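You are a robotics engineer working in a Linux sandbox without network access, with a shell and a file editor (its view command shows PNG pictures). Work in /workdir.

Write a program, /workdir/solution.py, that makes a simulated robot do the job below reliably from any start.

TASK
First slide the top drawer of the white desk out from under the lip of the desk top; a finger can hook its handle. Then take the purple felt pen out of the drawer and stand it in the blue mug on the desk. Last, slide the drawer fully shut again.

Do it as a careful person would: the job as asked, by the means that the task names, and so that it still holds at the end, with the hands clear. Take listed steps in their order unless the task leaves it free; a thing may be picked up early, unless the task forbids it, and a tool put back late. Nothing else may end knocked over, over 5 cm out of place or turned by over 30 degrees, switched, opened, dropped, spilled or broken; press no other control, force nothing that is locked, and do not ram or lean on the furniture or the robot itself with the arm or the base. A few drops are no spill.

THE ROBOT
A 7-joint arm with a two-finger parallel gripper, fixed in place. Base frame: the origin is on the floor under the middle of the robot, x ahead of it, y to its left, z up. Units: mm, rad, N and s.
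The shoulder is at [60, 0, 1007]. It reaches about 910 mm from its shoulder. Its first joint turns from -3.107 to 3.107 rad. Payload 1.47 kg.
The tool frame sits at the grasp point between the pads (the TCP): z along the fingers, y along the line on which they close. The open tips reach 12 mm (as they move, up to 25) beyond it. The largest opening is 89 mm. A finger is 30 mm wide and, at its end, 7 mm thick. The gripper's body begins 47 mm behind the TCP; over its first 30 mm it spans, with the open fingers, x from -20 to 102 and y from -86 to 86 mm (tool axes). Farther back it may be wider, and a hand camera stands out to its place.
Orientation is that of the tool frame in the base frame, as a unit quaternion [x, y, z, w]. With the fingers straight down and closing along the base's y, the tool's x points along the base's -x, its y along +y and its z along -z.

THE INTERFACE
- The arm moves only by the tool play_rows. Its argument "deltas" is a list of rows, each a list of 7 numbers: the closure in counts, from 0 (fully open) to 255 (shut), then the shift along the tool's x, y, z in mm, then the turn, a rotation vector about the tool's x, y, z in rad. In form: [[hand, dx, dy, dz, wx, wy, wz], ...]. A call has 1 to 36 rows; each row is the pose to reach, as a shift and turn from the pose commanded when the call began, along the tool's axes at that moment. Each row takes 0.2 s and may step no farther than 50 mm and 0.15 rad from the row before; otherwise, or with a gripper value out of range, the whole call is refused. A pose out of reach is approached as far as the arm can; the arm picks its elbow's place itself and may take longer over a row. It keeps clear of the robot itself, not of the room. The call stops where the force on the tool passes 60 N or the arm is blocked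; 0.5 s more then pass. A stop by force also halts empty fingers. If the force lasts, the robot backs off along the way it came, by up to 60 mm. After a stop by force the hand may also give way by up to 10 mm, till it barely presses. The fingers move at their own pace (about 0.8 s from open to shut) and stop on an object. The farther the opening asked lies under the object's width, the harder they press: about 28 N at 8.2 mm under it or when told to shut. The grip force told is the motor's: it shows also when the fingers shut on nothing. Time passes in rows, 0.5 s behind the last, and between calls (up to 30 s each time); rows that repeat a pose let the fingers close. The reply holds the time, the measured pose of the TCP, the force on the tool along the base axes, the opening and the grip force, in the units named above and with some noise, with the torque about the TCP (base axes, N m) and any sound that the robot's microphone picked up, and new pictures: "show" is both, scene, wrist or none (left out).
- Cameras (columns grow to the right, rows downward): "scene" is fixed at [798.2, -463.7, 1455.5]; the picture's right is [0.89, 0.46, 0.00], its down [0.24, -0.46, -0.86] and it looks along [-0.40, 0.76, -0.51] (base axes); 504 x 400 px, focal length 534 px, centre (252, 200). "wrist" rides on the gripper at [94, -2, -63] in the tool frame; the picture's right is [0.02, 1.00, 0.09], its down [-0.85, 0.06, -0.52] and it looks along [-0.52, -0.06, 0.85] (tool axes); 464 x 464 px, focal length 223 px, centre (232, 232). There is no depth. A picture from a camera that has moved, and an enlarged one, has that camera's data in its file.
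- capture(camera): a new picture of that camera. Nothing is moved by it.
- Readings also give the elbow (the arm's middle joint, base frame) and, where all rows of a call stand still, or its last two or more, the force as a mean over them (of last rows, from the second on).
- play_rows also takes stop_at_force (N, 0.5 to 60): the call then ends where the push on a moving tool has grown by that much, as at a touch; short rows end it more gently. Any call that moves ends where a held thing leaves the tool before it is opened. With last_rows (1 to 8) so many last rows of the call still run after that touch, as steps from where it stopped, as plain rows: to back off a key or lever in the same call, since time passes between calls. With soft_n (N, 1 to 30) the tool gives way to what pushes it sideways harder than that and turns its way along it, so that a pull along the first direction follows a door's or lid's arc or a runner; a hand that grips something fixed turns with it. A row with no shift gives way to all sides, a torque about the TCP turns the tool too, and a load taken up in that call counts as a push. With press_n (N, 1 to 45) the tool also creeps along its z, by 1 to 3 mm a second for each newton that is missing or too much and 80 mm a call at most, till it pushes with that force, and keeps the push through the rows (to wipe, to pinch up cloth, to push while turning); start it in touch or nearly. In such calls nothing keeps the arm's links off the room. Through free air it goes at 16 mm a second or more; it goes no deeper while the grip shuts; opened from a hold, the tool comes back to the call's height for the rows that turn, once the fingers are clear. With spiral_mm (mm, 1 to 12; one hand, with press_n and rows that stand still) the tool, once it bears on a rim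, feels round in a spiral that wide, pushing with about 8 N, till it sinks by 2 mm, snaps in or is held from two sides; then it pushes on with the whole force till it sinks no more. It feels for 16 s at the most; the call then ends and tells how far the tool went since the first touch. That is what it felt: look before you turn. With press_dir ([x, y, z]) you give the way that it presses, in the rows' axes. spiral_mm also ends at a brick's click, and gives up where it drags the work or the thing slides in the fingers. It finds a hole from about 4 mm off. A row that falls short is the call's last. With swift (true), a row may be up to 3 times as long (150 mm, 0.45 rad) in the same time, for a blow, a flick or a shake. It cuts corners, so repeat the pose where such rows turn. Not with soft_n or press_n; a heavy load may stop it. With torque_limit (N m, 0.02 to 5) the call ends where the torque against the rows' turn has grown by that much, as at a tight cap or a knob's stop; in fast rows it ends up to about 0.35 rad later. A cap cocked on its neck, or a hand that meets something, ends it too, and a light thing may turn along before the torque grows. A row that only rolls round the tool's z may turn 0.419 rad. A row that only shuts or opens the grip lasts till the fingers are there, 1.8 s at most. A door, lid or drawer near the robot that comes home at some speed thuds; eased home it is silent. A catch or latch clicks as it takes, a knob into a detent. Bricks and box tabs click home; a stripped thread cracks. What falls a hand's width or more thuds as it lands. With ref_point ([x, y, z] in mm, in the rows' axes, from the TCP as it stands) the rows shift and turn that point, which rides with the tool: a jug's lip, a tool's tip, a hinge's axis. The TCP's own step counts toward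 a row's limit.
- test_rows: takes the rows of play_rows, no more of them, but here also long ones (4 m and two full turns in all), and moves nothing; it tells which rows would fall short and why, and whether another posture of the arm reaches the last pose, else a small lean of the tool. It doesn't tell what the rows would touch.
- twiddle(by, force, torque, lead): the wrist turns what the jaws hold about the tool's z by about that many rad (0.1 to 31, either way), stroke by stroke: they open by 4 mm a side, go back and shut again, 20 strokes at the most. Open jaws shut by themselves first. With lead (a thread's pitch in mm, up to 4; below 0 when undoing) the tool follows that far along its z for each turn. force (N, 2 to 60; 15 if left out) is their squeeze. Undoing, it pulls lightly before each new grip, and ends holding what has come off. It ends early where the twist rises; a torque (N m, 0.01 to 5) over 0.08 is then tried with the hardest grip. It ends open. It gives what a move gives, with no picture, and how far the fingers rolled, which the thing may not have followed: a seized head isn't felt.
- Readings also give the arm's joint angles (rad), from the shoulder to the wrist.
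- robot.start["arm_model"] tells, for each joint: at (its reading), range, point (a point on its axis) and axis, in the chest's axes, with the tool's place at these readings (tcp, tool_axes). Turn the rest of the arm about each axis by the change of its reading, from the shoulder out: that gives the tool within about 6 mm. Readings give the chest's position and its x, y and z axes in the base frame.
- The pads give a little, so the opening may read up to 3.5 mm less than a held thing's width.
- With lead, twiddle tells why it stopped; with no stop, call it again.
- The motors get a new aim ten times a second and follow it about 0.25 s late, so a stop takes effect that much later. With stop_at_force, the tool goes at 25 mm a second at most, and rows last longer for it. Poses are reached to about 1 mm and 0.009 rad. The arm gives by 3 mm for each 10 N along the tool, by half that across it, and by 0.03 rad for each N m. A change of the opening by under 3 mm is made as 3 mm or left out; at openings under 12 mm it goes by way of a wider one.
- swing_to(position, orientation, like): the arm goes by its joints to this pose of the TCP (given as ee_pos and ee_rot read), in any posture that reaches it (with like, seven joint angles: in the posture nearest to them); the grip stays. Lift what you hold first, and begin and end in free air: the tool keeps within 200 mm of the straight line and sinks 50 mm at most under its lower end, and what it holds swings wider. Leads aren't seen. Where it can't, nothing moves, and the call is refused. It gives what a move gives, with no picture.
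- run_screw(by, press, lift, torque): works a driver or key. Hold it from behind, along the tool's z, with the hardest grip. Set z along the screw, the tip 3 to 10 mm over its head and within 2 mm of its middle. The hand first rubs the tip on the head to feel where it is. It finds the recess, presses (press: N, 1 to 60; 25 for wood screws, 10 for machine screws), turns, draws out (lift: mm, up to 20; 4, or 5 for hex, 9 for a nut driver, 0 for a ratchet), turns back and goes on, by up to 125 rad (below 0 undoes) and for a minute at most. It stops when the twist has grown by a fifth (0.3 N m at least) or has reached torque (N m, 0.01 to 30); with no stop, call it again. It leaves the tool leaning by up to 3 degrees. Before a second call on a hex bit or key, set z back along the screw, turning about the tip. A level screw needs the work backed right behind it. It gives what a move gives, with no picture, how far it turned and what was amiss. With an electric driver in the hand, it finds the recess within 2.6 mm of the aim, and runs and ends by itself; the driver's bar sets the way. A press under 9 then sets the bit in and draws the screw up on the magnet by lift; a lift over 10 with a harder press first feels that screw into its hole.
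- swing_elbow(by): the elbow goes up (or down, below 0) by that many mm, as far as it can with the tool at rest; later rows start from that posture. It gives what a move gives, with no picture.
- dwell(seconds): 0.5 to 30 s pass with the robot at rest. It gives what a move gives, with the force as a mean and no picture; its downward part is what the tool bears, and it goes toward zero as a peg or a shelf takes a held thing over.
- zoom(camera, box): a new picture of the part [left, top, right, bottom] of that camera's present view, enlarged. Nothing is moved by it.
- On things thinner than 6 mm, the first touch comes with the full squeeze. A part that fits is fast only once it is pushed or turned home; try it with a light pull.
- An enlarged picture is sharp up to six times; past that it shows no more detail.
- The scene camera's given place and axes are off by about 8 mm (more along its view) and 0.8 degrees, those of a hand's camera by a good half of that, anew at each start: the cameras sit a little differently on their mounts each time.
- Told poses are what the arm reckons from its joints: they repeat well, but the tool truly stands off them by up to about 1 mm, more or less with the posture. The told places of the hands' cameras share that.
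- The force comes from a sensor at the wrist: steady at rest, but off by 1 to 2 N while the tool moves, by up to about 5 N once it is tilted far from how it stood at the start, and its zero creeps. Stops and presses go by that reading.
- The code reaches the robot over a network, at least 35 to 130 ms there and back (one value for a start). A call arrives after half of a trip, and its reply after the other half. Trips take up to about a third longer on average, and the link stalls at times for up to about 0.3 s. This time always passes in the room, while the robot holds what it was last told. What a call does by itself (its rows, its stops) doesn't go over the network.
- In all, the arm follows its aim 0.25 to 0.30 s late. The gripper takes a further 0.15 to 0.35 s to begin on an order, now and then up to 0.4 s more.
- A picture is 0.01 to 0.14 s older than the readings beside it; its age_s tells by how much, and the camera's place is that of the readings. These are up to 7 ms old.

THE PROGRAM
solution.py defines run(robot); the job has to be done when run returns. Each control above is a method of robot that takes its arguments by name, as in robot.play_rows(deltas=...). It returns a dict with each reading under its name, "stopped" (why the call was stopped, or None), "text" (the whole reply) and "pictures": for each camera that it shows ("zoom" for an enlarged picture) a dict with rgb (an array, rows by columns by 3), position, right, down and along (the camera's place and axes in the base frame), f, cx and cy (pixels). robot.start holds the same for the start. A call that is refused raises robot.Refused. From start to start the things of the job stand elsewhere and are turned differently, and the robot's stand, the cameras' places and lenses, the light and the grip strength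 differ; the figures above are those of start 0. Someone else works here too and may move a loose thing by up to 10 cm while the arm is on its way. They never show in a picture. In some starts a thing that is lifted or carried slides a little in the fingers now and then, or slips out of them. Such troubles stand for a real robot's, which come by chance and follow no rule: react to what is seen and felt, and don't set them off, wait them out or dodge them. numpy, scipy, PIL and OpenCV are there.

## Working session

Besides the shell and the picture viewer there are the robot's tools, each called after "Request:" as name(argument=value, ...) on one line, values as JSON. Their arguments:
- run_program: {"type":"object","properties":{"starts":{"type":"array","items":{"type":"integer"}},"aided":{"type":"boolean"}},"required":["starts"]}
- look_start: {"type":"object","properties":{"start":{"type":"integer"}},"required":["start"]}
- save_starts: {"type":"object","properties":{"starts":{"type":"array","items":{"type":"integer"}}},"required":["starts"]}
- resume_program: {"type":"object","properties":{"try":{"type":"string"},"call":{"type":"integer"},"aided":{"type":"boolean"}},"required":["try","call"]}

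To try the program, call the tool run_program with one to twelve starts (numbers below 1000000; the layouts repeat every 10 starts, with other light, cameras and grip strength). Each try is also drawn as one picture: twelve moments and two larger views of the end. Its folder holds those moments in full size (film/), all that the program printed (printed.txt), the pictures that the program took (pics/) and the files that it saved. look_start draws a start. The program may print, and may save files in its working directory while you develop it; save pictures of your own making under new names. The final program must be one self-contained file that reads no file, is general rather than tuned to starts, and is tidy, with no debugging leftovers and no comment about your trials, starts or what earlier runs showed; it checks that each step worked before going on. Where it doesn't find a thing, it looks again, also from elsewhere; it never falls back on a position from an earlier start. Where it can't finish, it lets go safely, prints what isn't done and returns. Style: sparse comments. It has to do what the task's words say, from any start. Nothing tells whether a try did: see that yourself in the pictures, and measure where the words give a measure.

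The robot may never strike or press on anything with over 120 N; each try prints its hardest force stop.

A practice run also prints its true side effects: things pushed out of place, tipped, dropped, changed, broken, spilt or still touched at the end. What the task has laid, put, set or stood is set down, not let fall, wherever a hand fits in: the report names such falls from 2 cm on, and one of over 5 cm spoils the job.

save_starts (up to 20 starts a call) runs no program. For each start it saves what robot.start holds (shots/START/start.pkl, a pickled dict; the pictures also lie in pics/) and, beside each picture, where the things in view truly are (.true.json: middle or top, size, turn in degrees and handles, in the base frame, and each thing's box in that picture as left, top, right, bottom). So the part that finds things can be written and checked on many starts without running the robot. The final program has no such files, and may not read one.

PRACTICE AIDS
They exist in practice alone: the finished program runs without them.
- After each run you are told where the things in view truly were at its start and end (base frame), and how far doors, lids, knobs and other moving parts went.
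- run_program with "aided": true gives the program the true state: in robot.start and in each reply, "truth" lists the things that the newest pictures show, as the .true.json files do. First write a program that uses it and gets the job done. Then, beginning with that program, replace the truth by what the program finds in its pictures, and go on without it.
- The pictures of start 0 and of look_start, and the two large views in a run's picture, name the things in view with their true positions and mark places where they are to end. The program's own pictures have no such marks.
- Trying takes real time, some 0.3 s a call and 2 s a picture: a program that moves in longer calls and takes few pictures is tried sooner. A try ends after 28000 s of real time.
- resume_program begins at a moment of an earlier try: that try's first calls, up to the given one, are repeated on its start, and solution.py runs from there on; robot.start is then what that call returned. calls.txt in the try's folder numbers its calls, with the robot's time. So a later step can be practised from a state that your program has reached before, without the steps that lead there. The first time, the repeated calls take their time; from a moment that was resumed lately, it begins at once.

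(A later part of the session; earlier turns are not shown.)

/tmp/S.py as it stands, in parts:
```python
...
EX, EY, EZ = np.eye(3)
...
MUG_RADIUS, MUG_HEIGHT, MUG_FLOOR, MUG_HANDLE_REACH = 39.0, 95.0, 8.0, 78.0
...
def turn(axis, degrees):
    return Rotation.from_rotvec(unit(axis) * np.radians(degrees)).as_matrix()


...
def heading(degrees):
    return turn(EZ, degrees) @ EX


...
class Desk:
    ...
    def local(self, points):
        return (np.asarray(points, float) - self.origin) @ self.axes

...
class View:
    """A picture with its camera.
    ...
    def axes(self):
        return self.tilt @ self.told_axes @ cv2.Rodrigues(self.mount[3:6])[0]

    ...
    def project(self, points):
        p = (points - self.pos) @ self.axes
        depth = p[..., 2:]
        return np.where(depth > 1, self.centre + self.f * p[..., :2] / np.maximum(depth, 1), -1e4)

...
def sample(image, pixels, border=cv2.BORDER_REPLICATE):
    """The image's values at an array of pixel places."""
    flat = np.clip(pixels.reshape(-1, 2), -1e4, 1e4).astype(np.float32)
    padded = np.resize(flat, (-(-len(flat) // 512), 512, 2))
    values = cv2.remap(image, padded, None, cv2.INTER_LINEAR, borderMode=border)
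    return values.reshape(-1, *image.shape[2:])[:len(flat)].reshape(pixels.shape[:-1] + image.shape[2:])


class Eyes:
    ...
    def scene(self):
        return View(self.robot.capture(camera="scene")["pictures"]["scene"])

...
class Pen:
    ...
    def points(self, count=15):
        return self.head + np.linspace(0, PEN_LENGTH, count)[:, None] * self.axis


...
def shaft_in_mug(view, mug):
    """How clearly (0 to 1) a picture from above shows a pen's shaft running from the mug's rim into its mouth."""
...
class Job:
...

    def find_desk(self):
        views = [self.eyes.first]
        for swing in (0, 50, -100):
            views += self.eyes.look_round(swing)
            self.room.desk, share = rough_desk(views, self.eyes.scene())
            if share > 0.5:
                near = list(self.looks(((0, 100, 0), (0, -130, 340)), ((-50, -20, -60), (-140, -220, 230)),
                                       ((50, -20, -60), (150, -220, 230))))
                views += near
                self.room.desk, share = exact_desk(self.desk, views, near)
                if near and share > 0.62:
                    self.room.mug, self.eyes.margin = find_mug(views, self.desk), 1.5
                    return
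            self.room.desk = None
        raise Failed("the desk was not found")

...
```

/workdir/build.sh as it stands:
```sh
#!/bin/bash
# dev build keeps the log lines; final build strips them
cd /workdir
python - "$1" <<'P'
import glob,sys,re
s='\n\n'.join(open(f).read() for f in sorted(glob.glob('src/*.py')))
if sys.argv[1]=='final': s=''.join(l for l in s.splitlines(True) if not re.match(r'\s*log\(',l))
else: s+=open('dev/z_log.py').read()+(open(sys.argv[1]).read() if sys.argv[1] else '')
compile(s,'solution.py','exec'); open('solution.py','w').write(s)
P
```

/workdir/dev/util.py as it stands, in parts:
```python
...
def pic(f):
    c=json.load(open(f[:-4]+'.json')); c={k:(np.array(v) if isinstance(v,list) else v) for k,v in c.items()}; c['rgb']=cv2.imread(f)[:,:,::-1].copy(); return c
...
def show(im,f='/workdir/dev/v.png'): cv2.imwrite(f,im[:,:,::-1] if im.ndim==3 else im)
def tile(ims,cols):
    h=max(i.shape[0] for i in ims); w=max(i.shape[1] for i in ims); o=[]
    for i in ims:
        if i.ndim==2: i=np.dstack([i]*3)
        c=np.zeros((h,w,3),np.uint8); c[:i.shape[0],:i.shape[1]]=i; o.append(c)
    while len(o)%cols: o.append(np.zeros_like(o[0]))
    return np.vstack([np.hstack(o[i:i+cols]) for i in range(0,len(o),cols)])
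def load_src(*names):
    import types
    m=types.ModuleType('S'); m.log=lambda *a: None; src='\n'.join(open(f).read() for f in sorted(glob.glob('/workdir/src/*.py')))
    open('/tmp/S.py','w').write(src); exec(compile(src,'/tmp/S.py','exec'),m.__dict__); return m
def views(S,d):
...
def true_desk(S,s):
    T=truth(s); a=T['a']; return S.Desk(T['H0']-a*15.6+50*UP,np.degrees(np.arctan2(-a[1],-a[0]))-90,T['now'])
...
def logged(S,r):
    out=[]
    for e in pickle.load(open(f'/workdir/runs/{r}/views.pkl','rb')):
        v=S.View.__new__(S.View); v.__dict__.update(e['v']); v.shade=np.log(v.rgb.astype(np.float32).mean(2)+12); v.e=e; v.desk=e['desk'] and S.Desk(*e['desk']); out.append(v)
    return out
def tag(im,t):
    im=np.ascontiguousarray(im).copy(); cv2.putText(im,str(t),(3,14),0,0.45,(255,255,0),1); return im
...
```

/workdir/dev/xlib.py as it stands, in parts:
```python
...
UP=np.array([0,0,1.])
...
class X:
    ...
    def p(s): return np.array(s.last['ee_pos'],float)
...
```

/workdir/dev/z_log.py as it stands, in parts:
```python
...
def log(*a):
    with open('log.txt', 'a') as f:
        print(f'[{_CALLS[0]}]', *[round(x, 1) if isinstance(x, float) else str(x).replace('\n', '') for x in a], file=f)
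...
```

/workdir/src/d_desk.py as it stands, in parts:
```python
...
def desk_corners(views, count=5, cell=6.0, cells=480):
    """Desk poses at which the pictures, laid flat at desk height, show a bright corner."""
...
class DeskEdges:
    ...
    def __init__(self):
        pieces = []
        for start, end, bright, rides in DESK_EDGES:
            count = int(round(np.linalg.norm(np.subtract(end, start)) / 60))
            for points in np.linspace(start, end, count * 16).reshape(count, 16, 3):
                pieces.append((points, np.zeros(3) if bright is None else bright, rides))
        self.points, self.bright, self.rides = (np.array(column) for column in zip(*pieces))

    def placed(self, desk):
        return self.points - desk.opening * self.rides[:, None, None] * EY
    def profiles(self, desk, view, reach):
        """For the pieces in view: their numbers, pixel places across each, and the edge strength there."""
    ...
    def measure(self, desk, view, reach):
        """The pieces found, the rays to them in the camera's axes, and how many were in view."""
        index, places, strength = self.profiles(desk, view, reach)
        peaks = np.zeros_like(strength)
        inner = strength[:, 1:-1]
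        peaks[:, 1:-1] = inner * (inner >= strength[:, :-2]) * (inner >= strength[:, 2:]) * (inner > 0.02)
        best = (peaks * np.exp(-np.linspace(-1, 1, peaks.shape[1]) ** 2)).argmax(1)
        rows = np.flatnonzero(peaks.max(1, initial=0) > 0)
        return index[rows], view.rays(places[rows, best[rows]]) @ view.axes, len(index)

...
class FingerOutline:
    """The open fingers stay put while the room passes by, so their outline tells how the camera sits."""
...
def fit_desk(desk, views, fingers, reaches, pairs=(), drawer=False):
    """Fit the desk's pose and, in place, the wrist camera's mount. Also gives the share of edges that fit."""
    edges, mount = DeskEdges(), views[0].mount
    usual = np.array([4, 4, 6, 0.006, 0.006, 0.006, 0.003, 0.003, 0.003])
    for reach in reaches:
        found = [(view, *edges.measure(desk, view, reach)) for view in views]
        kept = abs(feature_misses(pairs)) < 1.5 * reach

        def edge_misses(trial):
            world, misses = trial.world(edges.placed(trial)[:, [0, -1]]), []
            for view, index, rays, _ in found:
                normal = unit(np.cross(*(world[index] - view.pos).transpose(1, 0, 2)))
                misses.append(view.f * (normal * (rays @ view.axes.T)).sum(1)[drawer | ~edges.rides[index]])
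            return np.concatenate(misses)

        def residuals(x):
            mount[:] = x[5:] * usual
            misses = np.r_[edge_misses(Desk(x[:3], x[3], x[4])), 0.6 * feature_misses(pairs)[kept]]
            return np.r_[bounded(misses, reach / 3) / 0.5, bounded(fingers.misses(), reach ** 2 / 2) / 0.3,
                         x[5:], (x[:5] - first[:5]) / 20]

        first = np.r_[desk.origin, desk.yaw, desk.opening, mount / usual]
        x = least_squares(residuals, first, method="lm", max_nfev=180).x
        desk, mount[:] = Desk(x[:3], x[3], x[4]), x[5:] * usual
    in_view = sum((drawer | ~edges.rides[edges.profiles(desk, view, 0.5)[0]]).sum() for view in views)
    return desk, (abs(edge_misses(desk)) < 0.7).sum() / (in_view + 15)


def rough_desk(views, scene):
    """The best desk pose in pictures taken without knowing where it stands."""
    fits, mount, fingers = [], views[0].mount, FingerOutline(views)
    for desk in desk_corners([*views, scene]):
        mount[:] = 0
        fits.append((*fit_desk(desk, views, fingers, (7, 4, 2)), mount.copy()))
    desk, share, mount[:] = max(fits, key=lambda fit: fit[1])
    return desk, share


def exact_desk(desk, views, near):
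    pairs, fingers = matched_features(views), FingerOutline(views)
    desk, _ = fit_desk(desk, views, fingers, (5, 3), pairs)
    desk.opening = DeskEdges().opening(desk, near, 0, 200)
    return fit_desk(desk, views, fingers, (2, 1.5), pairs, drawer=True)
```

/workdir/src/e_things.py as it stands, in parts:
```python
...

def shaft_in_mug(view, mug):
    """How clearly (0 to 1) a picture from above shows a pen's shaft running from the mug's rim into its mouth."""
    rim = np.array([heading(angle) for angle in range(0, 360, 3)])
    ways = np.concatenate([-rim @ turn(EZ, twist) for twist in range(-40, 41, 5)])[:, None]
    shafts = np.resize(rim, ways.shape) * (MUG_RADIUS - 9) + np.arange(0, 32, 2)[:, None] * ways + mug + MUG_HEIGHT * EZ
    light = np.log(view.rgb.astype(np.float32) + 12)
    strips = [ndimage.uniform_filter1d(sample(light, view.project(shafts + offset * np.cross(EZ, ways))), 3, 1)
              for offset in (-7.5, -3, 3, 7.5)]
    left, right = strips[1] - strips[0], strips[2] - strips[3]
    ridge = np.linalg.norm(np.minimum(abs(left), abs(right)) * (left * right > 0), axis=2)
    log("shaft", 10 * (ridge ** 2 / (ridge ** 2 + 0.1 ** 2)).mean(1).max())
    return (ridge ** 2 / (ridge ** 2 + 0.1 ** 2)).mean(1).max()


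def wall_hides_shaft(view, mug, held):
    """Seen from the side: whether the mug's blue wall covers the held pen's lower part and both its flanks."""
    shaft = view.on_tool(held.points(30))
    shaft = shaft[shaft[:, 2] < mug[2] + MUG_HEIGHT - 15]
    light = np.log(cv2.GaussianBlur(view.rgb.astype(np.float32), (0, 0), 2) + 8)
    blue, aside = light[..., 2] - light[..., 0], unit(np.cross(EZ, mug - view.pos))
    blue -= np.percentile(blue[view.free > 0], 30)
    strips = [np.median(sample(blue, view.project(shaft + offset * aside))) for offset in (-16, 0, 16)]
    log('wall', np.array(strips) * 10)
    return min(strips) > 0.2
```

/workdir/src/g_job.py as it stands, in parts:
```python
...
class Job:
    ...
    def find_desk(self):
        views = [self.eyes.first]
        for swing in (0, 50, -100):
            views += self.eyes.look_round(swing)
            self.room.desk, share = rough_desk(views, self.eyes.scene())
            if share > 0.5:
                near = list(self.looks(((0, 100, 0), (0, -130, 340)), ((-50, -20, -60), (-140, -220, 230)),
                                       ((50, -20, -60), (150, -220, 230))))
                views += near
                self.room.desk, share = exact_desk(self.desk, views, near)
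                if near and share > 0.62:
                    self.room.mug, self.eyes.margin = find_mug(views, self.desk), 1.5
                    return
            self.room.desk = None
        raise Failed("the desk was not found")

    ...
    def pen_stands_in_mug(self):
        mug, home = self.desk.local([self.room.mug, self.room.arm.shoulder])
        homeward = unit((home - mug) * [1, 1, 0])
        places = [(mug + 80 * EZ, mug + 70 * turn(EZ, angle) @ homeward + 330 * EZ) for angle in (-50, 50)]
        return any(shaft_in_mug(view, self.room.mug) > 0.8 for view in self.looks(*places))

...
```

View /workdir/dev/v.png

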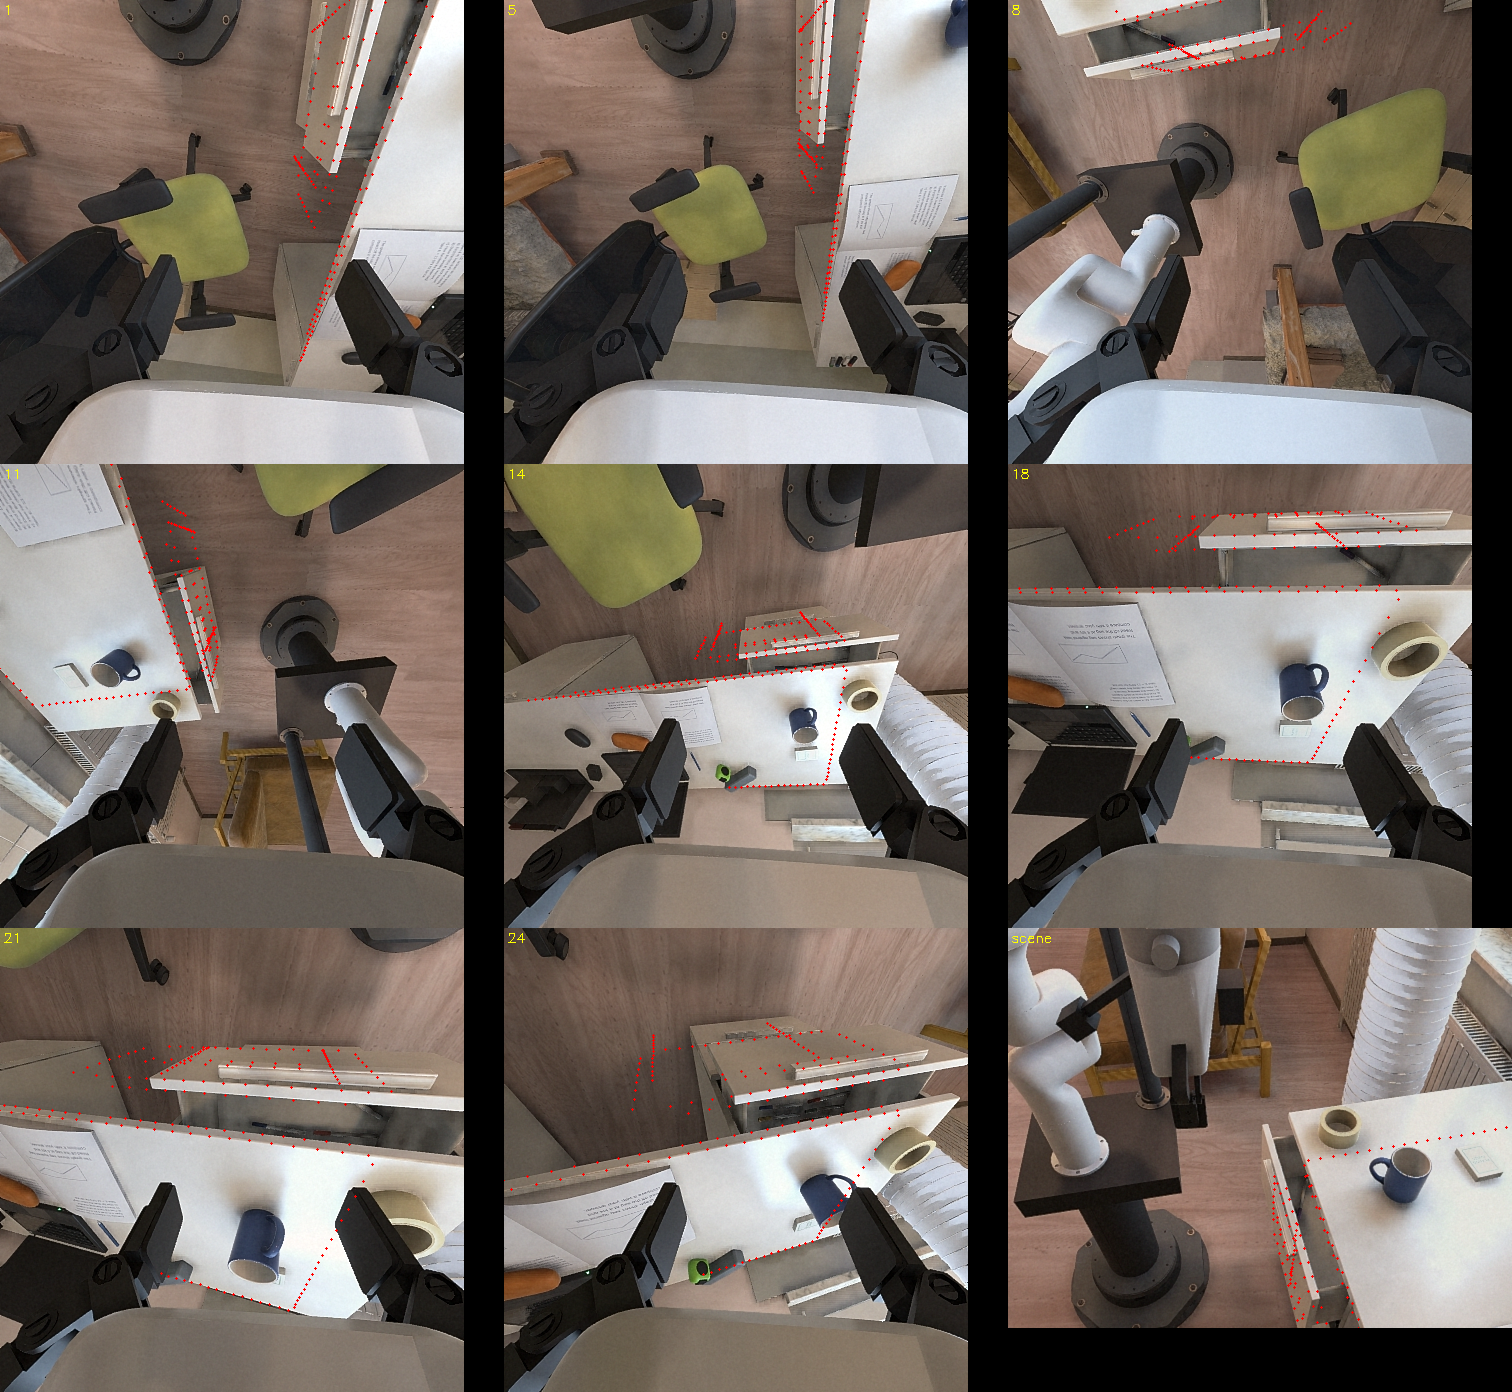

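```bash
cd /workdir && python - <<'E'
def sub(f,a,b):
    s=open(f).read(); assert s.count(a)==1,(f,a,s.count(a)); open(f,'w').write(s.replace(a,b))
f='src/d_desk.py'
sub(f,'''        self.points, self.bright, self.rides = (np.array(column) for column in zip(*pieces))
''','''        self.points, self.bright, self.rides = (np.array(column) for column in zip(*pieces))
        self.crosswise = self.points[:, 0, 0] == self.points[:, -1, 0]
''')
sub(f,'''    in_view = sum((drawer | ~edges.rides[edges.profiles(desk, view, 0.5)[0]]).sum() for view in views)
    return desk, (abs(edge_misses(desk)) < 0.7).sum() / (in_view + 15)
''','''
    def count(pieces, weights=None):
        return np.bincount(edges.crosswise[pieces[drawer | ~edges.rides[pieces]]], weights, 2)

    fitting = count(np.concatenate([index for _, index, _ in found]), abs(edge_misses(desk)) < 0.7)
    in_view = count(np.concatenate([edges.profiles(desk, view, 0.5)[0] for view in views]))
    log('share', fitting, in_view)
    return desk, np.sqrt(np.prod(fitting / (in_view + [15, 5])))
''')
sub(f,'''        """The pieces found, the rays to them in the camera's axes, and how many were in view."""''','''        """The pieces found and the rays to them in the camera's axes."""''')
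sub(f,"best[rows]]) @ view.axes, len(index)","best[rows]]) @ view.axes")
sub(f,"for view, index, rays, _ in found:","for view, index, rays in found:")
s=open(f).read()
a=s.index("def rough_desk"); b=s.index("def exact_desk")
s=s[:a]+'''def rough_desk(views, scene):
    """The best desk pose in pictures taken without knowing where it stands."""
    mount, fingers = views[0].mount, FingerOutline(views)

    def best_fit(desks):
        fits = []
        for desk in desks:
            mount[:] = 0
            fits.append((*fit_desk(desk, views, fingers, (7, 4, 2)), mount.copy(), desk))
        return max(fits, key=lambda fit: fit[1])

    corner = best_fit(desk_corners([*views, scene]))[3]
    eye = np.mean([view.pos for view in views], axis=0)
    deeper = (corner.origin - eye) / (eye - corner.origin)[2]
    desk, share, mount[:], _ = best_fit(Desk(corner.origin + depth * deeper, corner.yaw) for depth in (-16, -8, 0, 8, 16))
    return desk, share


'''+s[b:]
open(f,'w').write(s)
E
cat > dev/t_desk.py <<'E'
from util import *
import time, multiprocessing as mp, os
S=load_src()
np.set_printoptions(precision=1,suppress=True,linewidth=200)
def one(r):
    s=int(r.split('start')[-1]); T=true_desk(S,s)
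    V=[v for v in logged(S,r) if 'find_desk' in v.e['by'] or v.e['call']==1][:8]
    sc=S.View(pic(sorted(glob.glob(f'/workdir/runs/{r}/pics/*scene.png'))[1]))
    L=[]; S.log=lambda *a: L.append(a)
    V[0].mount[:]=0; t=time.time(); d,sh=S.rough_desk(V[:5],sc); t1=time.time()-t
    c=[round(float(np.sqrt(np.prod(l[1]/(l[2]+[15,5])))),2) for l in L]
    e,sh2=S.exact_desk(d,V,V[5:])
    return f"{r:14s} {c} rough {T.local(d.origin)} {d.yaw-T.yaw:.1f} {sh:.2f} | exact {T.local(e.origin)} {e.yaw-T.yaw:.1f} op {e.opening-T.opening:.1f} {sh2:.2f} {L[-1][1:]} t {t1:.0f} {time.time()-t-t1:.0f}".replace('array','')
R=[r.split('/')[-1] for a in sys.argv[1:] for r in sorted(glob.glob('/workdir/runs/'+a))]
with mp.Pool(2) as p:
    for o in p.imap(one,R): print(o,flush=True)
E
export OMP_NUM_THREADS=1 OPENBLAS_NUM_THREADS=1; time python dev/t_desk.py '013_*' '016_*'
```

```text
013_start0     [0.81, 0.39, 0.11, 0.23, 0.31, 0.81, 0.82, 0.81, 0.82, 0.81] rough [-2.1 -1.4  1.2] 0.3 0.82 | exact [-0.4  1.   2.2] -0.3 op -0.1 0.84 (([254., 134.]), ([327, 137])) t 5 3
013_start1     [0.82, 0.32, 0.46, 0.2, 0.25, 0.82, 0.82, 0.82, 0.82, 0.82] rough [ 3.9 -2.4 -0. ] -0.3 0.82 | exact [-2.3  0.9 -0.5] -0.4 op -0.2 0.85 (([351., 103.]), ([370, 126])) t 4 3
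013_start2     [0.81, 0.36, 0.54, 0.28, 0.19, 0.81, 0.82, 0.81, 0.82, 0.79] rough [-1.6  1.1 -2.9] 0.1 0.82 | exact [-0.6  1.2 -0.8] 0.0 op -0.4 0.91 (([224., 103.]), ([244, 103])) t 5 3
013_start3     [0.79, 0.43, 0.23, 0.24, 0.23, 0.75, 0.78, 0.79, 0.79, 0.79] rough [-0.3  0.3 -1. ] 0.0 0.79 | exact [-0.6  0.7 -0.2] -0.1 op -0.1 0.85 (([249.,  55.]), ([267,  63])) t 5 3
013_start4     [0.52, 0.16, 0.25, 0.18, 0.22, 0.63, 0.55, 0.52, 0.63, 0.63] rough [-1.6 -0.6 -2.1] 0.2 0.63 | exact [-0.7 -0.  -1. ] 0.1 op -0.1 0.90 (([318.,  93.]), ([351,  94])) t 8 3
013_start5     [0.66, 0.84, 0.38, 0.42, 0.17, 0.84, 0.84, 0.84, 0.83, 0.83] rough [ 0.3  0.4 -0.7] -0.0 0.84 | exact [-0.   0.4 -1.5] 0.1 op 0.4 0.88 (([226.,  91.]), ([246,  96])) t 4 3
013_start6     [0.71, 0.3, 0.24, 0.44, 0.32, 0.61, 0.7, 0.71, 0.7, 0.7] rough [-0.6  0.1 -0.7] 0.2 0.71 | exact [ 0.9  0.9 -0.6] 0.0 op 0.2 0.94 (([351.,  92.]), ([364,  92])) t 6 3
013_start7     [0.71, 0.51, 0.17, 0.71, 0.2, 0.71, 0.71, 0.71, 0.7, 0.71] rough [-1.5 -0.8 -2.2] -0.3 0.71 | exact [-0.2  0.8 -0. ] -0.2 op -0.2 0.88 (([198.,  86.]), ([225,  86])) t 6 3
013_start8     [0.82, 0.55, 0.5, 0.42, 0.17, 0.82, 0.82, 0.82, 0.82, 0.82] rough [ 0.6  1.5 -0.9] -0.1 0.82 | exact [ 0.2  1.4 -1. ] -0.1 op 0.1 0.91 (([194., 102.]), ([205, 103])) t 5 3
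013_start9     [0.84, 0.4, 0.24, 0.29, 0.31, 0.84, 0.84, 0.84, 0.84, 0.84] rough [ 0.9  0.5 -1.6] -0.1 0.84 | exact [ 0.3  1.2 -0.8] -0.2 op -0.1 0.91 (([276., 129.]), ([301, 130])) t 6 3
016_start10    [0.82, 0.37, 0.21, 0.15, 0.22, 0.82, 0.81, 0.82, 0.82, 0.82] rough [ 0.8  0.2 -0.9] 0.1 0.82 | exact [ 0.3  0.6 -1.7] 0.2 op -0.1 0.90 (([225., 127.]), ([252, 128])) t 5 3
016_start11    [0.81, 0.5, 0.22, 0.24, 0.2, 0.81, 0.81, 0.81, 0.81, 0.81] rough [ 0.5 -0.4  0. ] 0.0 0.81 | exact [-1.5  1.  -0.7] -0.1 op 0.0 0.93 (([381., 123.]), ([403, 124])) t 6 3
016_start12    [0.85, 0.36, 0.48, 0.37, 0.21, 0.84, 0.83, 0.85, 0.84, 0.85] rough [-1.3  0.4 -0.9] 0.1 0.85 | exact [-0.   1.1 -0.3] -0.1 op -0.1 0.90 (([315., 134.]), ([337, 142])) t 6 3
016_start13    [0.47, 0.31, 0.46, 0.28, 0.25, 0.51, 0.48, 0.47, 0.6, 0.6] rough [-1.   0.2 -1.5] -0.1 0.60 | exact [-2.   1.1 -1.3] -0.1 op 0.3 0.89 (([319.,  43.]), ([338,  44])) t 6 3
016_start14    [0.71, 0.32, 0.16, 0.27, 0.24, 0.73, 0.71, 0.71, 0.7, 0.72] rough [-0.3  0.3 -2.6] 0.0 0.73 | exact [0.5 0.7 0.6] -0.2 op -0.1 0.82 (([324.,  76.]), ([355,  95])) t 5 4
016_start15    [0.86, 0.61, 0.63, 0.19, 0.34, 0.66, 0.66, 0.86, 0.86, 0.86] rough [ 1.4  0.8 -1.6] 0.0 0.86 | exact [ 0.7  1.  -2.1] 0.0 op 0.7 0.93 (([287.,  99.]), ([298,  99])) t 5 3
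016_start16    [0.85, 0.58, 0.53, 0.31, 0.36, 0.75, 0.75, 0.85, 0.85, 0.85] rough [ 0.7  0.8 -2. ] -0.2 0.85 | exact [ 0.7  1.  -0.6] -0.0 op 0.3 0.93 (([303.,  70.]), ([311,  70])) t 5 2
016_start17    [0.8, 0.44, 0.48, 0.39, 0.31, 0.8, 0.8, 0.8, 0.8, 0.8] rough [-1.   0.2 -0.4] -0.1 0.80 | exact [-0.6  0.6  0.3] -0.2 op -0.0 0.91 (([273., 143.]), ([295, 147])) t 5 3
016_start18    [0.81, 0.44, 0.2, 0.32, 0.45, 0.82, 0.81, 0.81, 0.81, 0.82] rough [ 1.2 -0.5  0.4] -0.1 0.82 | exact [ 0.6  1.  -0.2] -0.0 op -0.1 0.89 (([246., 140.]), ([285, 140])) t 5 3
016_start19    [0.78, 0.47, 0.46, 0.17, 0.27, 0.79, 0.79, 0.78, 0.79, 0.77] rough [ 0.9 -1.8  0.1] -0.3 0.79 | exact [ 0.2  0.9 -0.8] 0.0 op 0.0 0.90 (([238., 115.]), ([260, 118])) t 5 3
016_start20    [0.8, 0.41, 0.44, 0.33, 0.33, 0.8, 0.8, 0.8, 0.8, 0.82] rough [-0.1 -0.3  0.2] -0.0 0.82 | exact [-0.6  1.1  0. ] 0.0 op 0.2 0.89 (([219., 125.]), ([246, 126])) t 6 3
016_start21    [0.76, 0.35, 0.24, 0.23, 0.21, 0.76, 0.76, 0.76, 0.77, 0.77] rough [ 0.4  0.7 -1.1] -0.2 0.77 | exact [ 0.6  1.6 -0.7] -0.2 op 0.4 0.89 (([280., 113.]), ([314, 117])) t 6 3
real	1m35.490s
user	3m2.140s
sys	0m1.507s
```

```bash
cd /workdir && python - <<'E'
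f='src/d_desk.py'
s=open(f).read()
a=s.index("def rough_desk"); b=s.index("def exact_desk")
s=s[:a]+'''def rough_desk(views, scene):
    """The best desk pose in pictures taken without knowing where it stands."""
    fits, mount, fingers = [], views[0].mount, FingerOutline(views)
    eye = np.mean([view.pos for view in views], axis=0)
    for corner, lower in itertools.product(desk_corners([*views, scene]), (-11, 0, 11)):
        mount[:] = 0
        desk = Desk(corner.origin + lower * (corner.origin - eye) / (eye - corner.origin)[2], corner.yaw)
        fits.append((*fit_desk(desk, views, fingers, (7, 4, 2)), mount.copy()))
    desk, share, mount[:] = max(fits, key=lambda fit: fit[1])
    return desk, share


'''+s[b:]
open(f,'w').write(s)
f='src/g_job.py'
s=open(f).read()
s=s.replace("if share > 0.5:","if share > 0.45:").replace("share > 0.62","share > 0.7")
open(f,'w').write(s)
E
cat > /tmp/t.py <<'E'
import sys; sys.path.insert(0,'/workdir/dev')
from util import *
S=load_src()
ims=[]
for s in (10,11,12,14,15,16,17,18,19,20,21):
    V=logged(S,f'016_start{s}')
    for v in V:
        if 'pen_stands_in_mug' in v.e['by'] or '<genexpr>' in v.e['by']:
            m=V[-1].e['mug']; c=v.project(m+80*UP); h=v.f*85/np.linalg.norm(m+80*UP-v.pos)
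            im=cv2.getRectSubPix(v.rgb,(int(2*h),int(2*h)),tuple(c.astype(float)))
            ims.append(tag(cv2.resize(im,(220,220),interpolation=cv2.INTER_CUBIC),f"{s} {v.e['call']} {S.shaft_in_mug(v,m):.2f}"))
show(tile(ims,8))
E
python /tmp/t.py
```

```text
(no output)
```

View /workdir/dev/v.png

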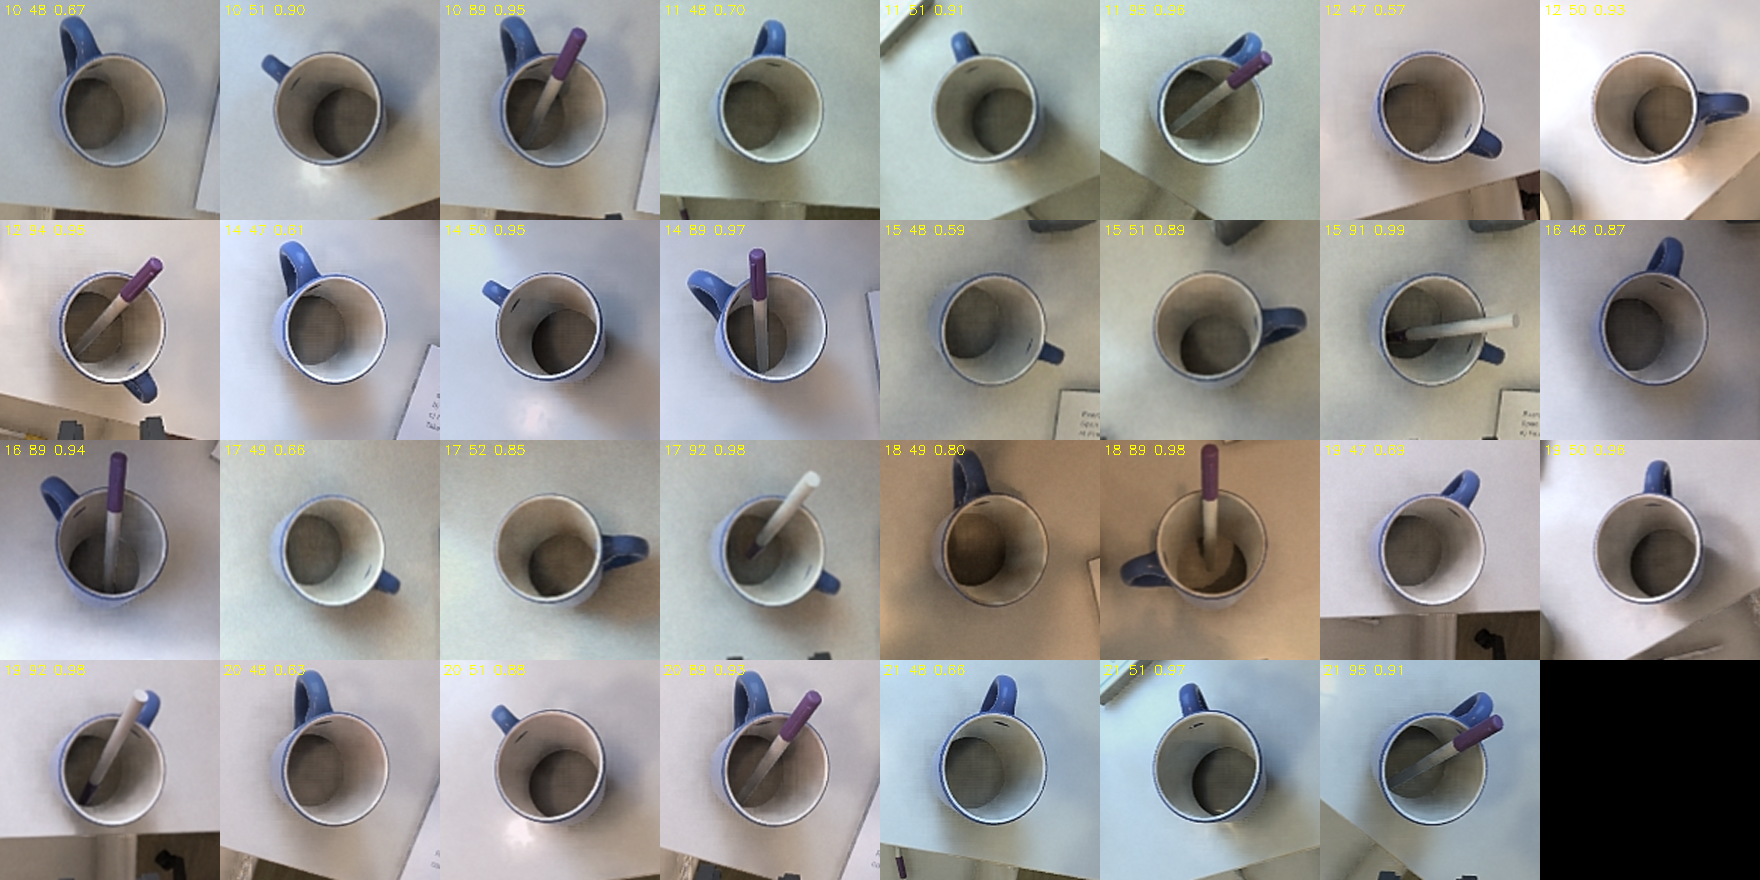

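```bash
cd /workdir && python - <<'E'
f='src/e_things.py'
s=open(f).read()
a=s.index("def shaft_in_mug"); b=s.index("def wall_hides_shaft")
s=s[:a]+'''def shaft_in_mug(view, mug):
    """How clearly (0 to 1) a picture from above shows a white or purple shaft running from the rim into the mug."""
    rim = np.array([heading(angle) for angle in range(0, 360, 3)])
    ways = np.concatenate([-rim @ turn(EZ, twist) for twist in range(-30, 31, 5)])[:, None]
    shafts = np.resize(rim, ways.shape) * (MUG_RADIUS - 9) + np.arange(0, 32, 2)[:, None] * ways + mug + MUG_HEIGHT * EZ
    white_and_purple = cv2.transform(np.log(view.rgb.astype(np.float32) + 12), np.array([[0.3, 0.4, 0.3], [1, -2, 1]]))
    strips = [sample(white_and_purple, view.project(shafts + offset * np.cross(EZ, ways)))
              for offset in (-8, -2.5, 2.5, 8)]
    ridge = np.minimum(strips[1] - strips[0], strips[2] - strips[3]).max(2)
    log('shaft', 10 * np.clip(ridge / 0.2, 0, 1).mean(1).max())
    return np.clip(ridge / 0.2, 0, 1).mean(1).max()


'''+s[b:]
open(f,'w').write(s)
E
cat > dev/t_shaft.py <<'E'
from util import *
S=load_src()
np.set_printoptions(precision=2,suppress=True,linewidth=200)
for r in [r for a in sys.argv[1:] for r in sorted(glob.glob('/workdir/runs/'+a))]:
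    r=r.split('/')[-1]; V=logged(S,r); m=V[-1].e['mug']
    rel=max([v.e['call'] for v in V if v.e['held']],default=999)
    F=[v for v in V if 'pen_stands_in_mug' in v.e['by'] or '<genexpr>' in v.e['by']]
    print(r,'empty',np.array([S.shaft_in_mug(v,m) for v in F if v.e['call']<rel]),'full',np.array([S.shaft_in_mug(v,m) for v in F if v.e['call']>rel]))
E
python dev/t_shaft.py '013_*' '016_*'
```

```text
013_start0 empty [] full [1. 1.]
013_start1 empty [] full [1. 1.]
013_start2 empty [] full [1. 1.]
013_start3 empty [] full [1.   0.99]
013_start4 empty [] full [1.   0.99]
013_start5 empty [] full [1. 1. 1. 1.]
013_start6 empty [] full [1.   0.98]
013_start7 empty [] full [1. 1. 1.]
013_start8 empty [] full [1.   0.93]
013_start9 empty [] full [1. 1.]
016_start10 empty [0.2  0.23] full [1.]
016_start11 empty [0.2  0.13] full [1.]
016_start12 empty [0.16 0.28] full [1.]
016_start13 empty [] full []
016_start14 empty [0.2  0.17] full [1.]
016_start15 empty [0.21 0.2 ] full [1.]
016_start16 empty [0.24] full [1.]
016_start17 empty [0.21 0.23] full [1.]
016_start18 empty [0.26] full [0.99]
016_start19 empty [0.19 0.18] full [1.]
016_start20 empty [0.2  0.23] full [1.]
016_start21 empty [0.22 0.21] full [1.]
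```

```bash
cd /workdir && sed -i "/log('empty'/d; s/shaft_in_mug(view, self.room.mug) > 0.8/shaft_in_mug(view, self.room.mug) > 0.6/" src/g_job.py && ./build.sh && cat > dev/brief.py <<'E'
import sys,glob,re
for r in [r for a in sys.argv[1:] for r in sorted(glob.glob('/workdir/runs/'+a))]:
    out=[]
    for l in open(r+'/log.txt'):
        l=re.sub(r'\s+',' ',l.split('] ',1)[-1]).replace('[ ','[').strip(); k=l.split(' ')[0]
        n=[float(x) for x in re.findall(r'-?\d+\.?\d*',l)]
        if k=='share': sh=l
        elif k=='desk': out.append(f'desk z{n[2]} op{n[4]}')
        elif k=='seat': out.append(f"seat {l.split(' ')[1][0]}{abs(n[0]):.0f}")
        elif k=='pull': 
            if out[-1].startswith('pull'): out.pop()
            out.append(f'pull {-n[1]:.0f}/{n[4]:.0f}N')
        elif k=='pen':
            m=re.search(r'option=array\((.*?)\)',l); out.append('pen '+(f'{n[0]:.0f},{n[1]:.0f} ' if n else '')+(m.group(1).replace(' ','') if m else 'None'))
        elif k=='again': out.append(f'again {max(map(abs,n)):.0f}')
        elif k=='floor': out.append(f'fl {n[2]}')
        elif k=='gripped': out.append(f'g {n[0]}')
        elif k=='mug': out.append(f'mug {n[0]:.0f},{n[1]:.0f} {n[3]}/{n[4]}')
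        elif k=='down': out.append('down '+l.split(' ')[1][0]+l.split(' ')[2][0]+f' {n[2]}')
        elif k=='wall': out.append(f'wall {min(n)}')
        elif k=='shaft': out.append(f'shaft {n[0]:.1f}')
        elif k in('cap','view','hover','insertion','push','home','TRUTH'): pass
        else: out.append(l[-110:])
    print(r.split('/')[-1],'; '.join(out))
E
```

```text
(no output)
```

Request:
run_program(starts=[13,4721,58302,90413,7734,312655,846,129987,66018,503529,271830,31413])

```text
start 13: the program ran to its end; ended at 174 s after 104 calls; force stops 0; side effects: none; picture: runs/017_start13/film.png
truly, at the start (base frame, mm): top desk drawer middle [249.0, 613.0, 581.0], slid to 70.4 (shut 0.0, open 374.0); felt pen middle [134.0, 523.0, 520.0], turned -25.0 degrees; mug middle [284.0, 663.0, 798.0], turned -117.0 degrees
truly, at the end (base frame, mm): top desk drawer middle [248.0, 683.0, 581.0], slid to -0.0 (shut 0.0, open 374.0); felt pen middle [300.0, 683.0, 817.0], turned 33.0 degrees; mug middle [284.0, 663.0, 798.0], turned -117.0 degrees; packing tape roll middle [115.0, 598.0, 774.0], turned -69.0 degrees
truly, parts that move: top desk drawer slides from 0 (shut) to 374 (open) mm: 70.4 at the start, -0 to 250.7 on the way, -0 at the end; middle desk drawer slides from 0 (shut) to 374 (open) mm: 0 at the start, 0 to 0 on the way, 0 at the end; left chair armrest slides from -30 (shut) to 30 (open) mm: -0.1 at the start, -0.1 to -0.1 on the way, -0.1 at the end

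start 4721: the program ran to its end; ended at 192 s after 110 calls; force stops 0; side effects: none; picture: runs/017_start4721/film.png
truly, at the start (base frame, mm): top desk drawer middle [612.0, 515.0, 596.0], slid to 45.9 (shut 0.0, open 374.0); mug middle [671.0, 422.0, 814.0], turned 51.0 degrees
truly, at the end (base frame, mm): top desk drawer middle [641.0, 551.0, 596.0], slid to -0.0 (shut 0.0, open 374.0); felt pen middle [675.0, 426.0, 841.0], turned 50.0 degrees; mug middle [671.0, 422.0, 814.0], turned 51.0 degrees; packing tape roll middle [530.0, 592.0, 789.0], turned -127.0 degrees; playing card pack middle [708.0, 581.0, 775.0], turned -109.0 degrees
truly, parts that move: top desk drawer slides from 0 (shut) to 374 (open) mm: 45.9 at the start, -0 to 364.4 on the way, -0 at the end; middle desk drawer slides from 0 (shut) to 374 (open) mm: 0 at the start, 0 to 0 on the way, 0 at the end

start 58302: the program ran to its end; ended at 362 s after 210 calls; force stops 0; side effects: none; picture: runs/017_start58302/film.png
truly, at the start (base frame, mm): top desk drawer middle [695.0, 257.0, 586.0], slid to 0.0 (shut 0.0, open 374.0); mug middle [667.0, 122.0, 804.0], turned -87.0 degrees
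truly, at the end (base frame, mm): top desk drawer middle [695.0, 257.0, 586.0], slid to -0.0 (shut 0.0, open 374.0); mug middle [737.0, 67.0, 804.0], turned -86.0 degrees; packing tape roll middle [574.0, 292.0, 780.0], turned 89.0 degrees
truly, parts that move: top desk drawer slides from 0 (shut) to 374 (open) mm: 0 at the start, 0 to 317.9 on the way, -0 at the end; middle desk drawer slides from 0 (shut) to 374 (open) mm: 0 at the start, 0 to 0 on the way, 0 at the end
Looking again: the pen slipped out of the fingers.
Looking again: the pen slipped out of the fingers.
Looking again: the hand met something on its way to the pen.
Looking again: the hand met something on its way to the pen.
Looking again: the hand met something on its way to the pen.
Looking again: the hand met something on its way to the pen.
Looking again: the hand met something on its way to the pen.
Looking again: the hand met something on its way to the pen.
Not done: standing the pen in the mug (the pen could not be brought to the mug).

start 90413: the program ran to its end; ended at 175 s after 104 calls; force stops 0; side effects: none; picture: runs/017_start90413/film.png
truly, at the start (base frame, mm): top desk drawer middle [249.0, 613.0, 581.0], slid to 70.4 (shut 0.0, open 374.0); felt pen middle [134.0, 523.0, 520.0], turned -25.0 degrees; mug middle [284.0, 663.0, 798.0], turned -117.0 degrees; packing tape roll middle [115.0, 598.0, 774.0], turned -69.0 degrees
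truly, at the end (base frame, mm): top desk drawer middle [248.0, 683.0, 581.0], slid to -0.0 (shut 0.0, open 374.0); felt pen middle [302.0, 679.0, 818.0], turned 28.0 degrees; mug middle [284.0, 663.0, 798.0], turned -117.0 degrees; packing tape roll middle [115.0, 598.0, 774.0], turned -69.0 degrees
truly, parts that move: top desk drawer slides from 0 (shut) to 374 (open) mm: 70.4 at the start, -0 to 250.4 on the way, -0 at the end; left chair armrest slides from -30 (shut) to 30 (open) mm: -0.1 at the start, -0.1 to -0.1 on the way, -0.1 at the end

start 7734: the program ran to its end; ended at 170 s after 103 calls; force stops 0; side effects: none; picture: runs/017_start7734/film.png
truly, at the start (base frame, mm): top desk drawer middle [707.0, 66.0, 594.0], slid to 30.2 (shut 0.0, open 374.0); felt pen middle [678.0, 91.0, 534.0], turned 76.0 degrees; mug middle [844.0, -130.0, 812.0], turned 52.0 degrees
truly, at the end (base frame, mm): 
truly, parts that move: top desk drawer slides from 0 (shut) to 374 (open) mm: 30.2 at the start, 30.2 to 247.6 on the way, 225.9 at the end

start 312655: the program ran to its end; ended at 184 s after 112 calls; force stops 0; side effects: none; picture: runs/017_start312655/film.png
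truly, at the start (base frame, mm): top desk drawer middle [507.0, 236.0, 583.0], slid to 36.4 (shut 0.0, open 374.0); felt pen middle [620.0, 211.0, 523.0], turned -5.0 degrees; mug middle [779.0, 403.0, 801.0], turned -23.0 degrees; packing tape roll middle [452.0, 165.0, 776.0], turned -78.0 degrees
truly, at the end (base frame, mm): top desk drawer middle [510.0, 272.0, 583.0], slid to -0.0 (shut 0.0, open 374.0); felt pen middle [786.0, 418.0, 828.0], turned -164.0 degrees; mug middle [779.0, 403.0, 801.0], turned -23.0 degrees; packing tape roll middle [452.0, 165.0, 776.0], turned -78.0 degrees; playing card pack middle [570.0, 374.0, 763.0], turned -106.0 degrees
truly, parts that move: top desk drawer slides from 0 (shut) to 374 (open) mm: 36.4 at the start, -0 to 363.4 on the way, -0 at the end; middle desk drawer slides from 0 (shut) to 374 (open) mm: 0 at the start, 0 to 0 on the way, 0 at the end; desk light switch turns from -5 (shut) to 5 (open) degrees: 5 at the start, 5 to 5 on the way, 5 at the end

start 846: the program ran to its end; ended at 178 s after 107 calls; force stops 0; side effects: none; picture: runs/017_start846/film.png
truly, at the start (base frame, mm): top desk drawer middle [601.0, -231.0, 580.0], slid to 50.8 (shut 0.0, open 374.0); felt pen middle [654.0, -154.0, 520.0], turned -67.0 degrees; mug middle [802.0, -432.0, 798.0], turned -22.0 degrees
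truly, at the end (base frame, mm): 
truly, parts that move: top desk drawer slides from 0 (shut) to 374 (open) mm: 50.8 at the start, 50.8 to 282.7 on the way, 260.9 at the end

start 129987: the program ran to its end; ended at 175 s after 106 calls; force stops 0; side effects: none; picture: runs/017_start129987/film.png
truly, at the start (base frame, mm): top desk drawer middle [465.0, 476.0, 599.0], slid to 0.0 (shut 0.0, open 374.0); mug middle [661.0, 571.0, 816.0], turned -28.0 degrees
truly, at the end (base frame, mm): top desk drawer middle [465.0, 476.0, 599.0], slid to -0.0 (shut 0.0, open 374.0); felt pen middle [648.0, 589.0, 836.0], turned -114.0 degrees; mug middle [661.0, 571.0, 816.0], turned -28.0 degrees; packing tape roll middle [441.0, 397.0, 792.0], turned -90.0 degrees
truly, parts that move: top desk drawer slides from 0 (shut) to 374 (open) mm: 0 at the start, 0 to 364.3 on the way, -0 at the end; middle desk drawer slides from 0 (shut) to 374 (open) mm: 0 at the start, 0 to 0 on the way, 0 at the end

start 66018: the program ran to its end; ended at 179 s after 106 calls; force stops 0; side effects: none; picture: runs/017_start66018/film.png
truly, at the start (base frame, mm): top desk drawer middle [534.0, -105.0, 586.0], slid to 0.0 (shut 0.0, open 374.0); mug middle [821.0, -161.0, 804.0], turned 38.0 degrees; packing tape roll middle [469.0, -57.0, 780.0], turned -152.0 degrees; playing card pack middle [602.0, -4.0, 766.0], turned -109.0 degrees
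truly, at the end (base frame, mm): top desk drawer middle [534.0, -105.0, 586.0], slid to -0.0 (shut 0.0, open 374.0); felt pen middle [810.0, -180.0, 823.0], turned -65.0 degrees; mug middle [820.0, -161.0, 804.0], turned 38.0 degrees; packing tape roll middle [469.0, -57.0, 780.0], turned -152.0 degrees; playing card pack middle [602.0, -4.0, 766.0], turned -109.0 degrees
truly, parts that move: top desk drawer slides from 0 (shut) to 374 (open) mm: 0 at the start, 0 to 363.1 on the way, -0 at the end; middle desk drawer slides from 0 (shut) to 374 (open) mm: 0 at the start, 0 to 0 on the way, 0 at the end; desk light switch turns from -5 (shut) to 5 (open) degrees: 5 at the start, 5 to 5 on the way, 5 at the end

start 503529: the program ran to its end; ended at 190 s after 109 calls; force stops 0; side effects: none; picture: runs/017_start503529/film.png
truly, at the start (base frame, mm): top desk drawer middle [695.0, -278.0, 591.0], slid to 0.0 (shut 0.0, open 374.0); mug middle [584.0, -407.0, 808.0], turned -36.0 degrees
truly, at the end (base frame, mm): top desk drawer middle [695.0, -278.0, 591.0], slid to -0.0 (shut 0.0, open 374.0); felt pen middle [579.0, -398.0, 827.0], turned 168.0 degrees; mug middle [584.0, -407.0, 808.0], turned -36.0 degrees; packing tape roll middle [590.0, -214.0, 785.0], turned -155.0 degrees
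truly, parts that move: top desk drawer slides from 0 (shut) to 374 (open) mm: 0 at the start, 0 to 331.6 on the way, -0 at the end; middle desk drawer slides from 0 (shut) to 374 (open) mm: 0 at the start, 0 to 0 on the way, 0 at the end; left chair armrest slides from -30 (shut) to 30 (open) mm: -0.1 at the start, -0.1 to -0.1 on the way, -0.1 at the end

start 271830: the program ran to its end; ended at 184 s after 104 calls; force stops 0; side effects: none; picture: runs/017_start271830/film.png
truly, at the start (base frame, mm): top desk drawer middle [620.0, 552.0, 586.0], slid to 0.0 (shut 0.0, open 374.0); mug middle [722.0, 362.0, 804.0], turned 78.0 degrees
truly, at the end (base frame, mm): top desk drawer middle [620.0, 552.0, 586.0], slid to -0.0 (shut 0.0, open 374.0); felt pen middle [722.0, 354.0, 823.0], turned 49.0 degrees; mug middle [722.0, 362.0, 804.0], turned 78.0 degrees; packing tape roll middle [519.0, 595.0, 779.0], turned -172.0 degrees
truly, parts that move: top desk drawer slides from 0 (shut) to 374 (open) mm: 0 at the start, 0 to 344.7 on the way, -0 at the end; middle desk drawer slides from 0 (shut) to 374 (open) mm: 0 at the start, 0 to 0 on the way, 0 at the end; left chair armrest slides from -30 (shut) to 30 (open) mm: -0.1 at the start, -0.1 to -0.1 on the way, -0.1 at the end

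start 31413: the program ran to its end; ended at 188 s after 105 calls; force stops 0; side effects: none; picture: runs/017_start31413/film.png
truly, at the start (base frame, mm): top desk drawer middle [249.0, 613.0, 581.0], slid to 70.4 (shut 0.0, open 374.0); felt pen middle [134.0, 523.0, 520.0], turned -25.0 degrees; mug middle [284.0, 663.0, 798.0], turned -117.0 degrees; packing tape roll middle [115.0, 598.0, 774.0], turned -69.0 degrees
truly, at the end (base frame, mm): top desk drawer middle [248.0, 683.0, 581.0], slid to -0.0 (shut 0.0, open 374.0); felt pen middle [302.0, 680.0, 817.0], turned 27.0 degrees; mug middle [284.0, 663.0, 798.0], turned -117.0 degrees; packing tape roll middle [115.0, 598.0, 774.0], turned -69.0 degrees
truly, parts that move: top desk drawer slides from 0 (shut) to 374 (open) mm: 70.4 at the start, -0 to 250.3 on the way, -0 at the end
```

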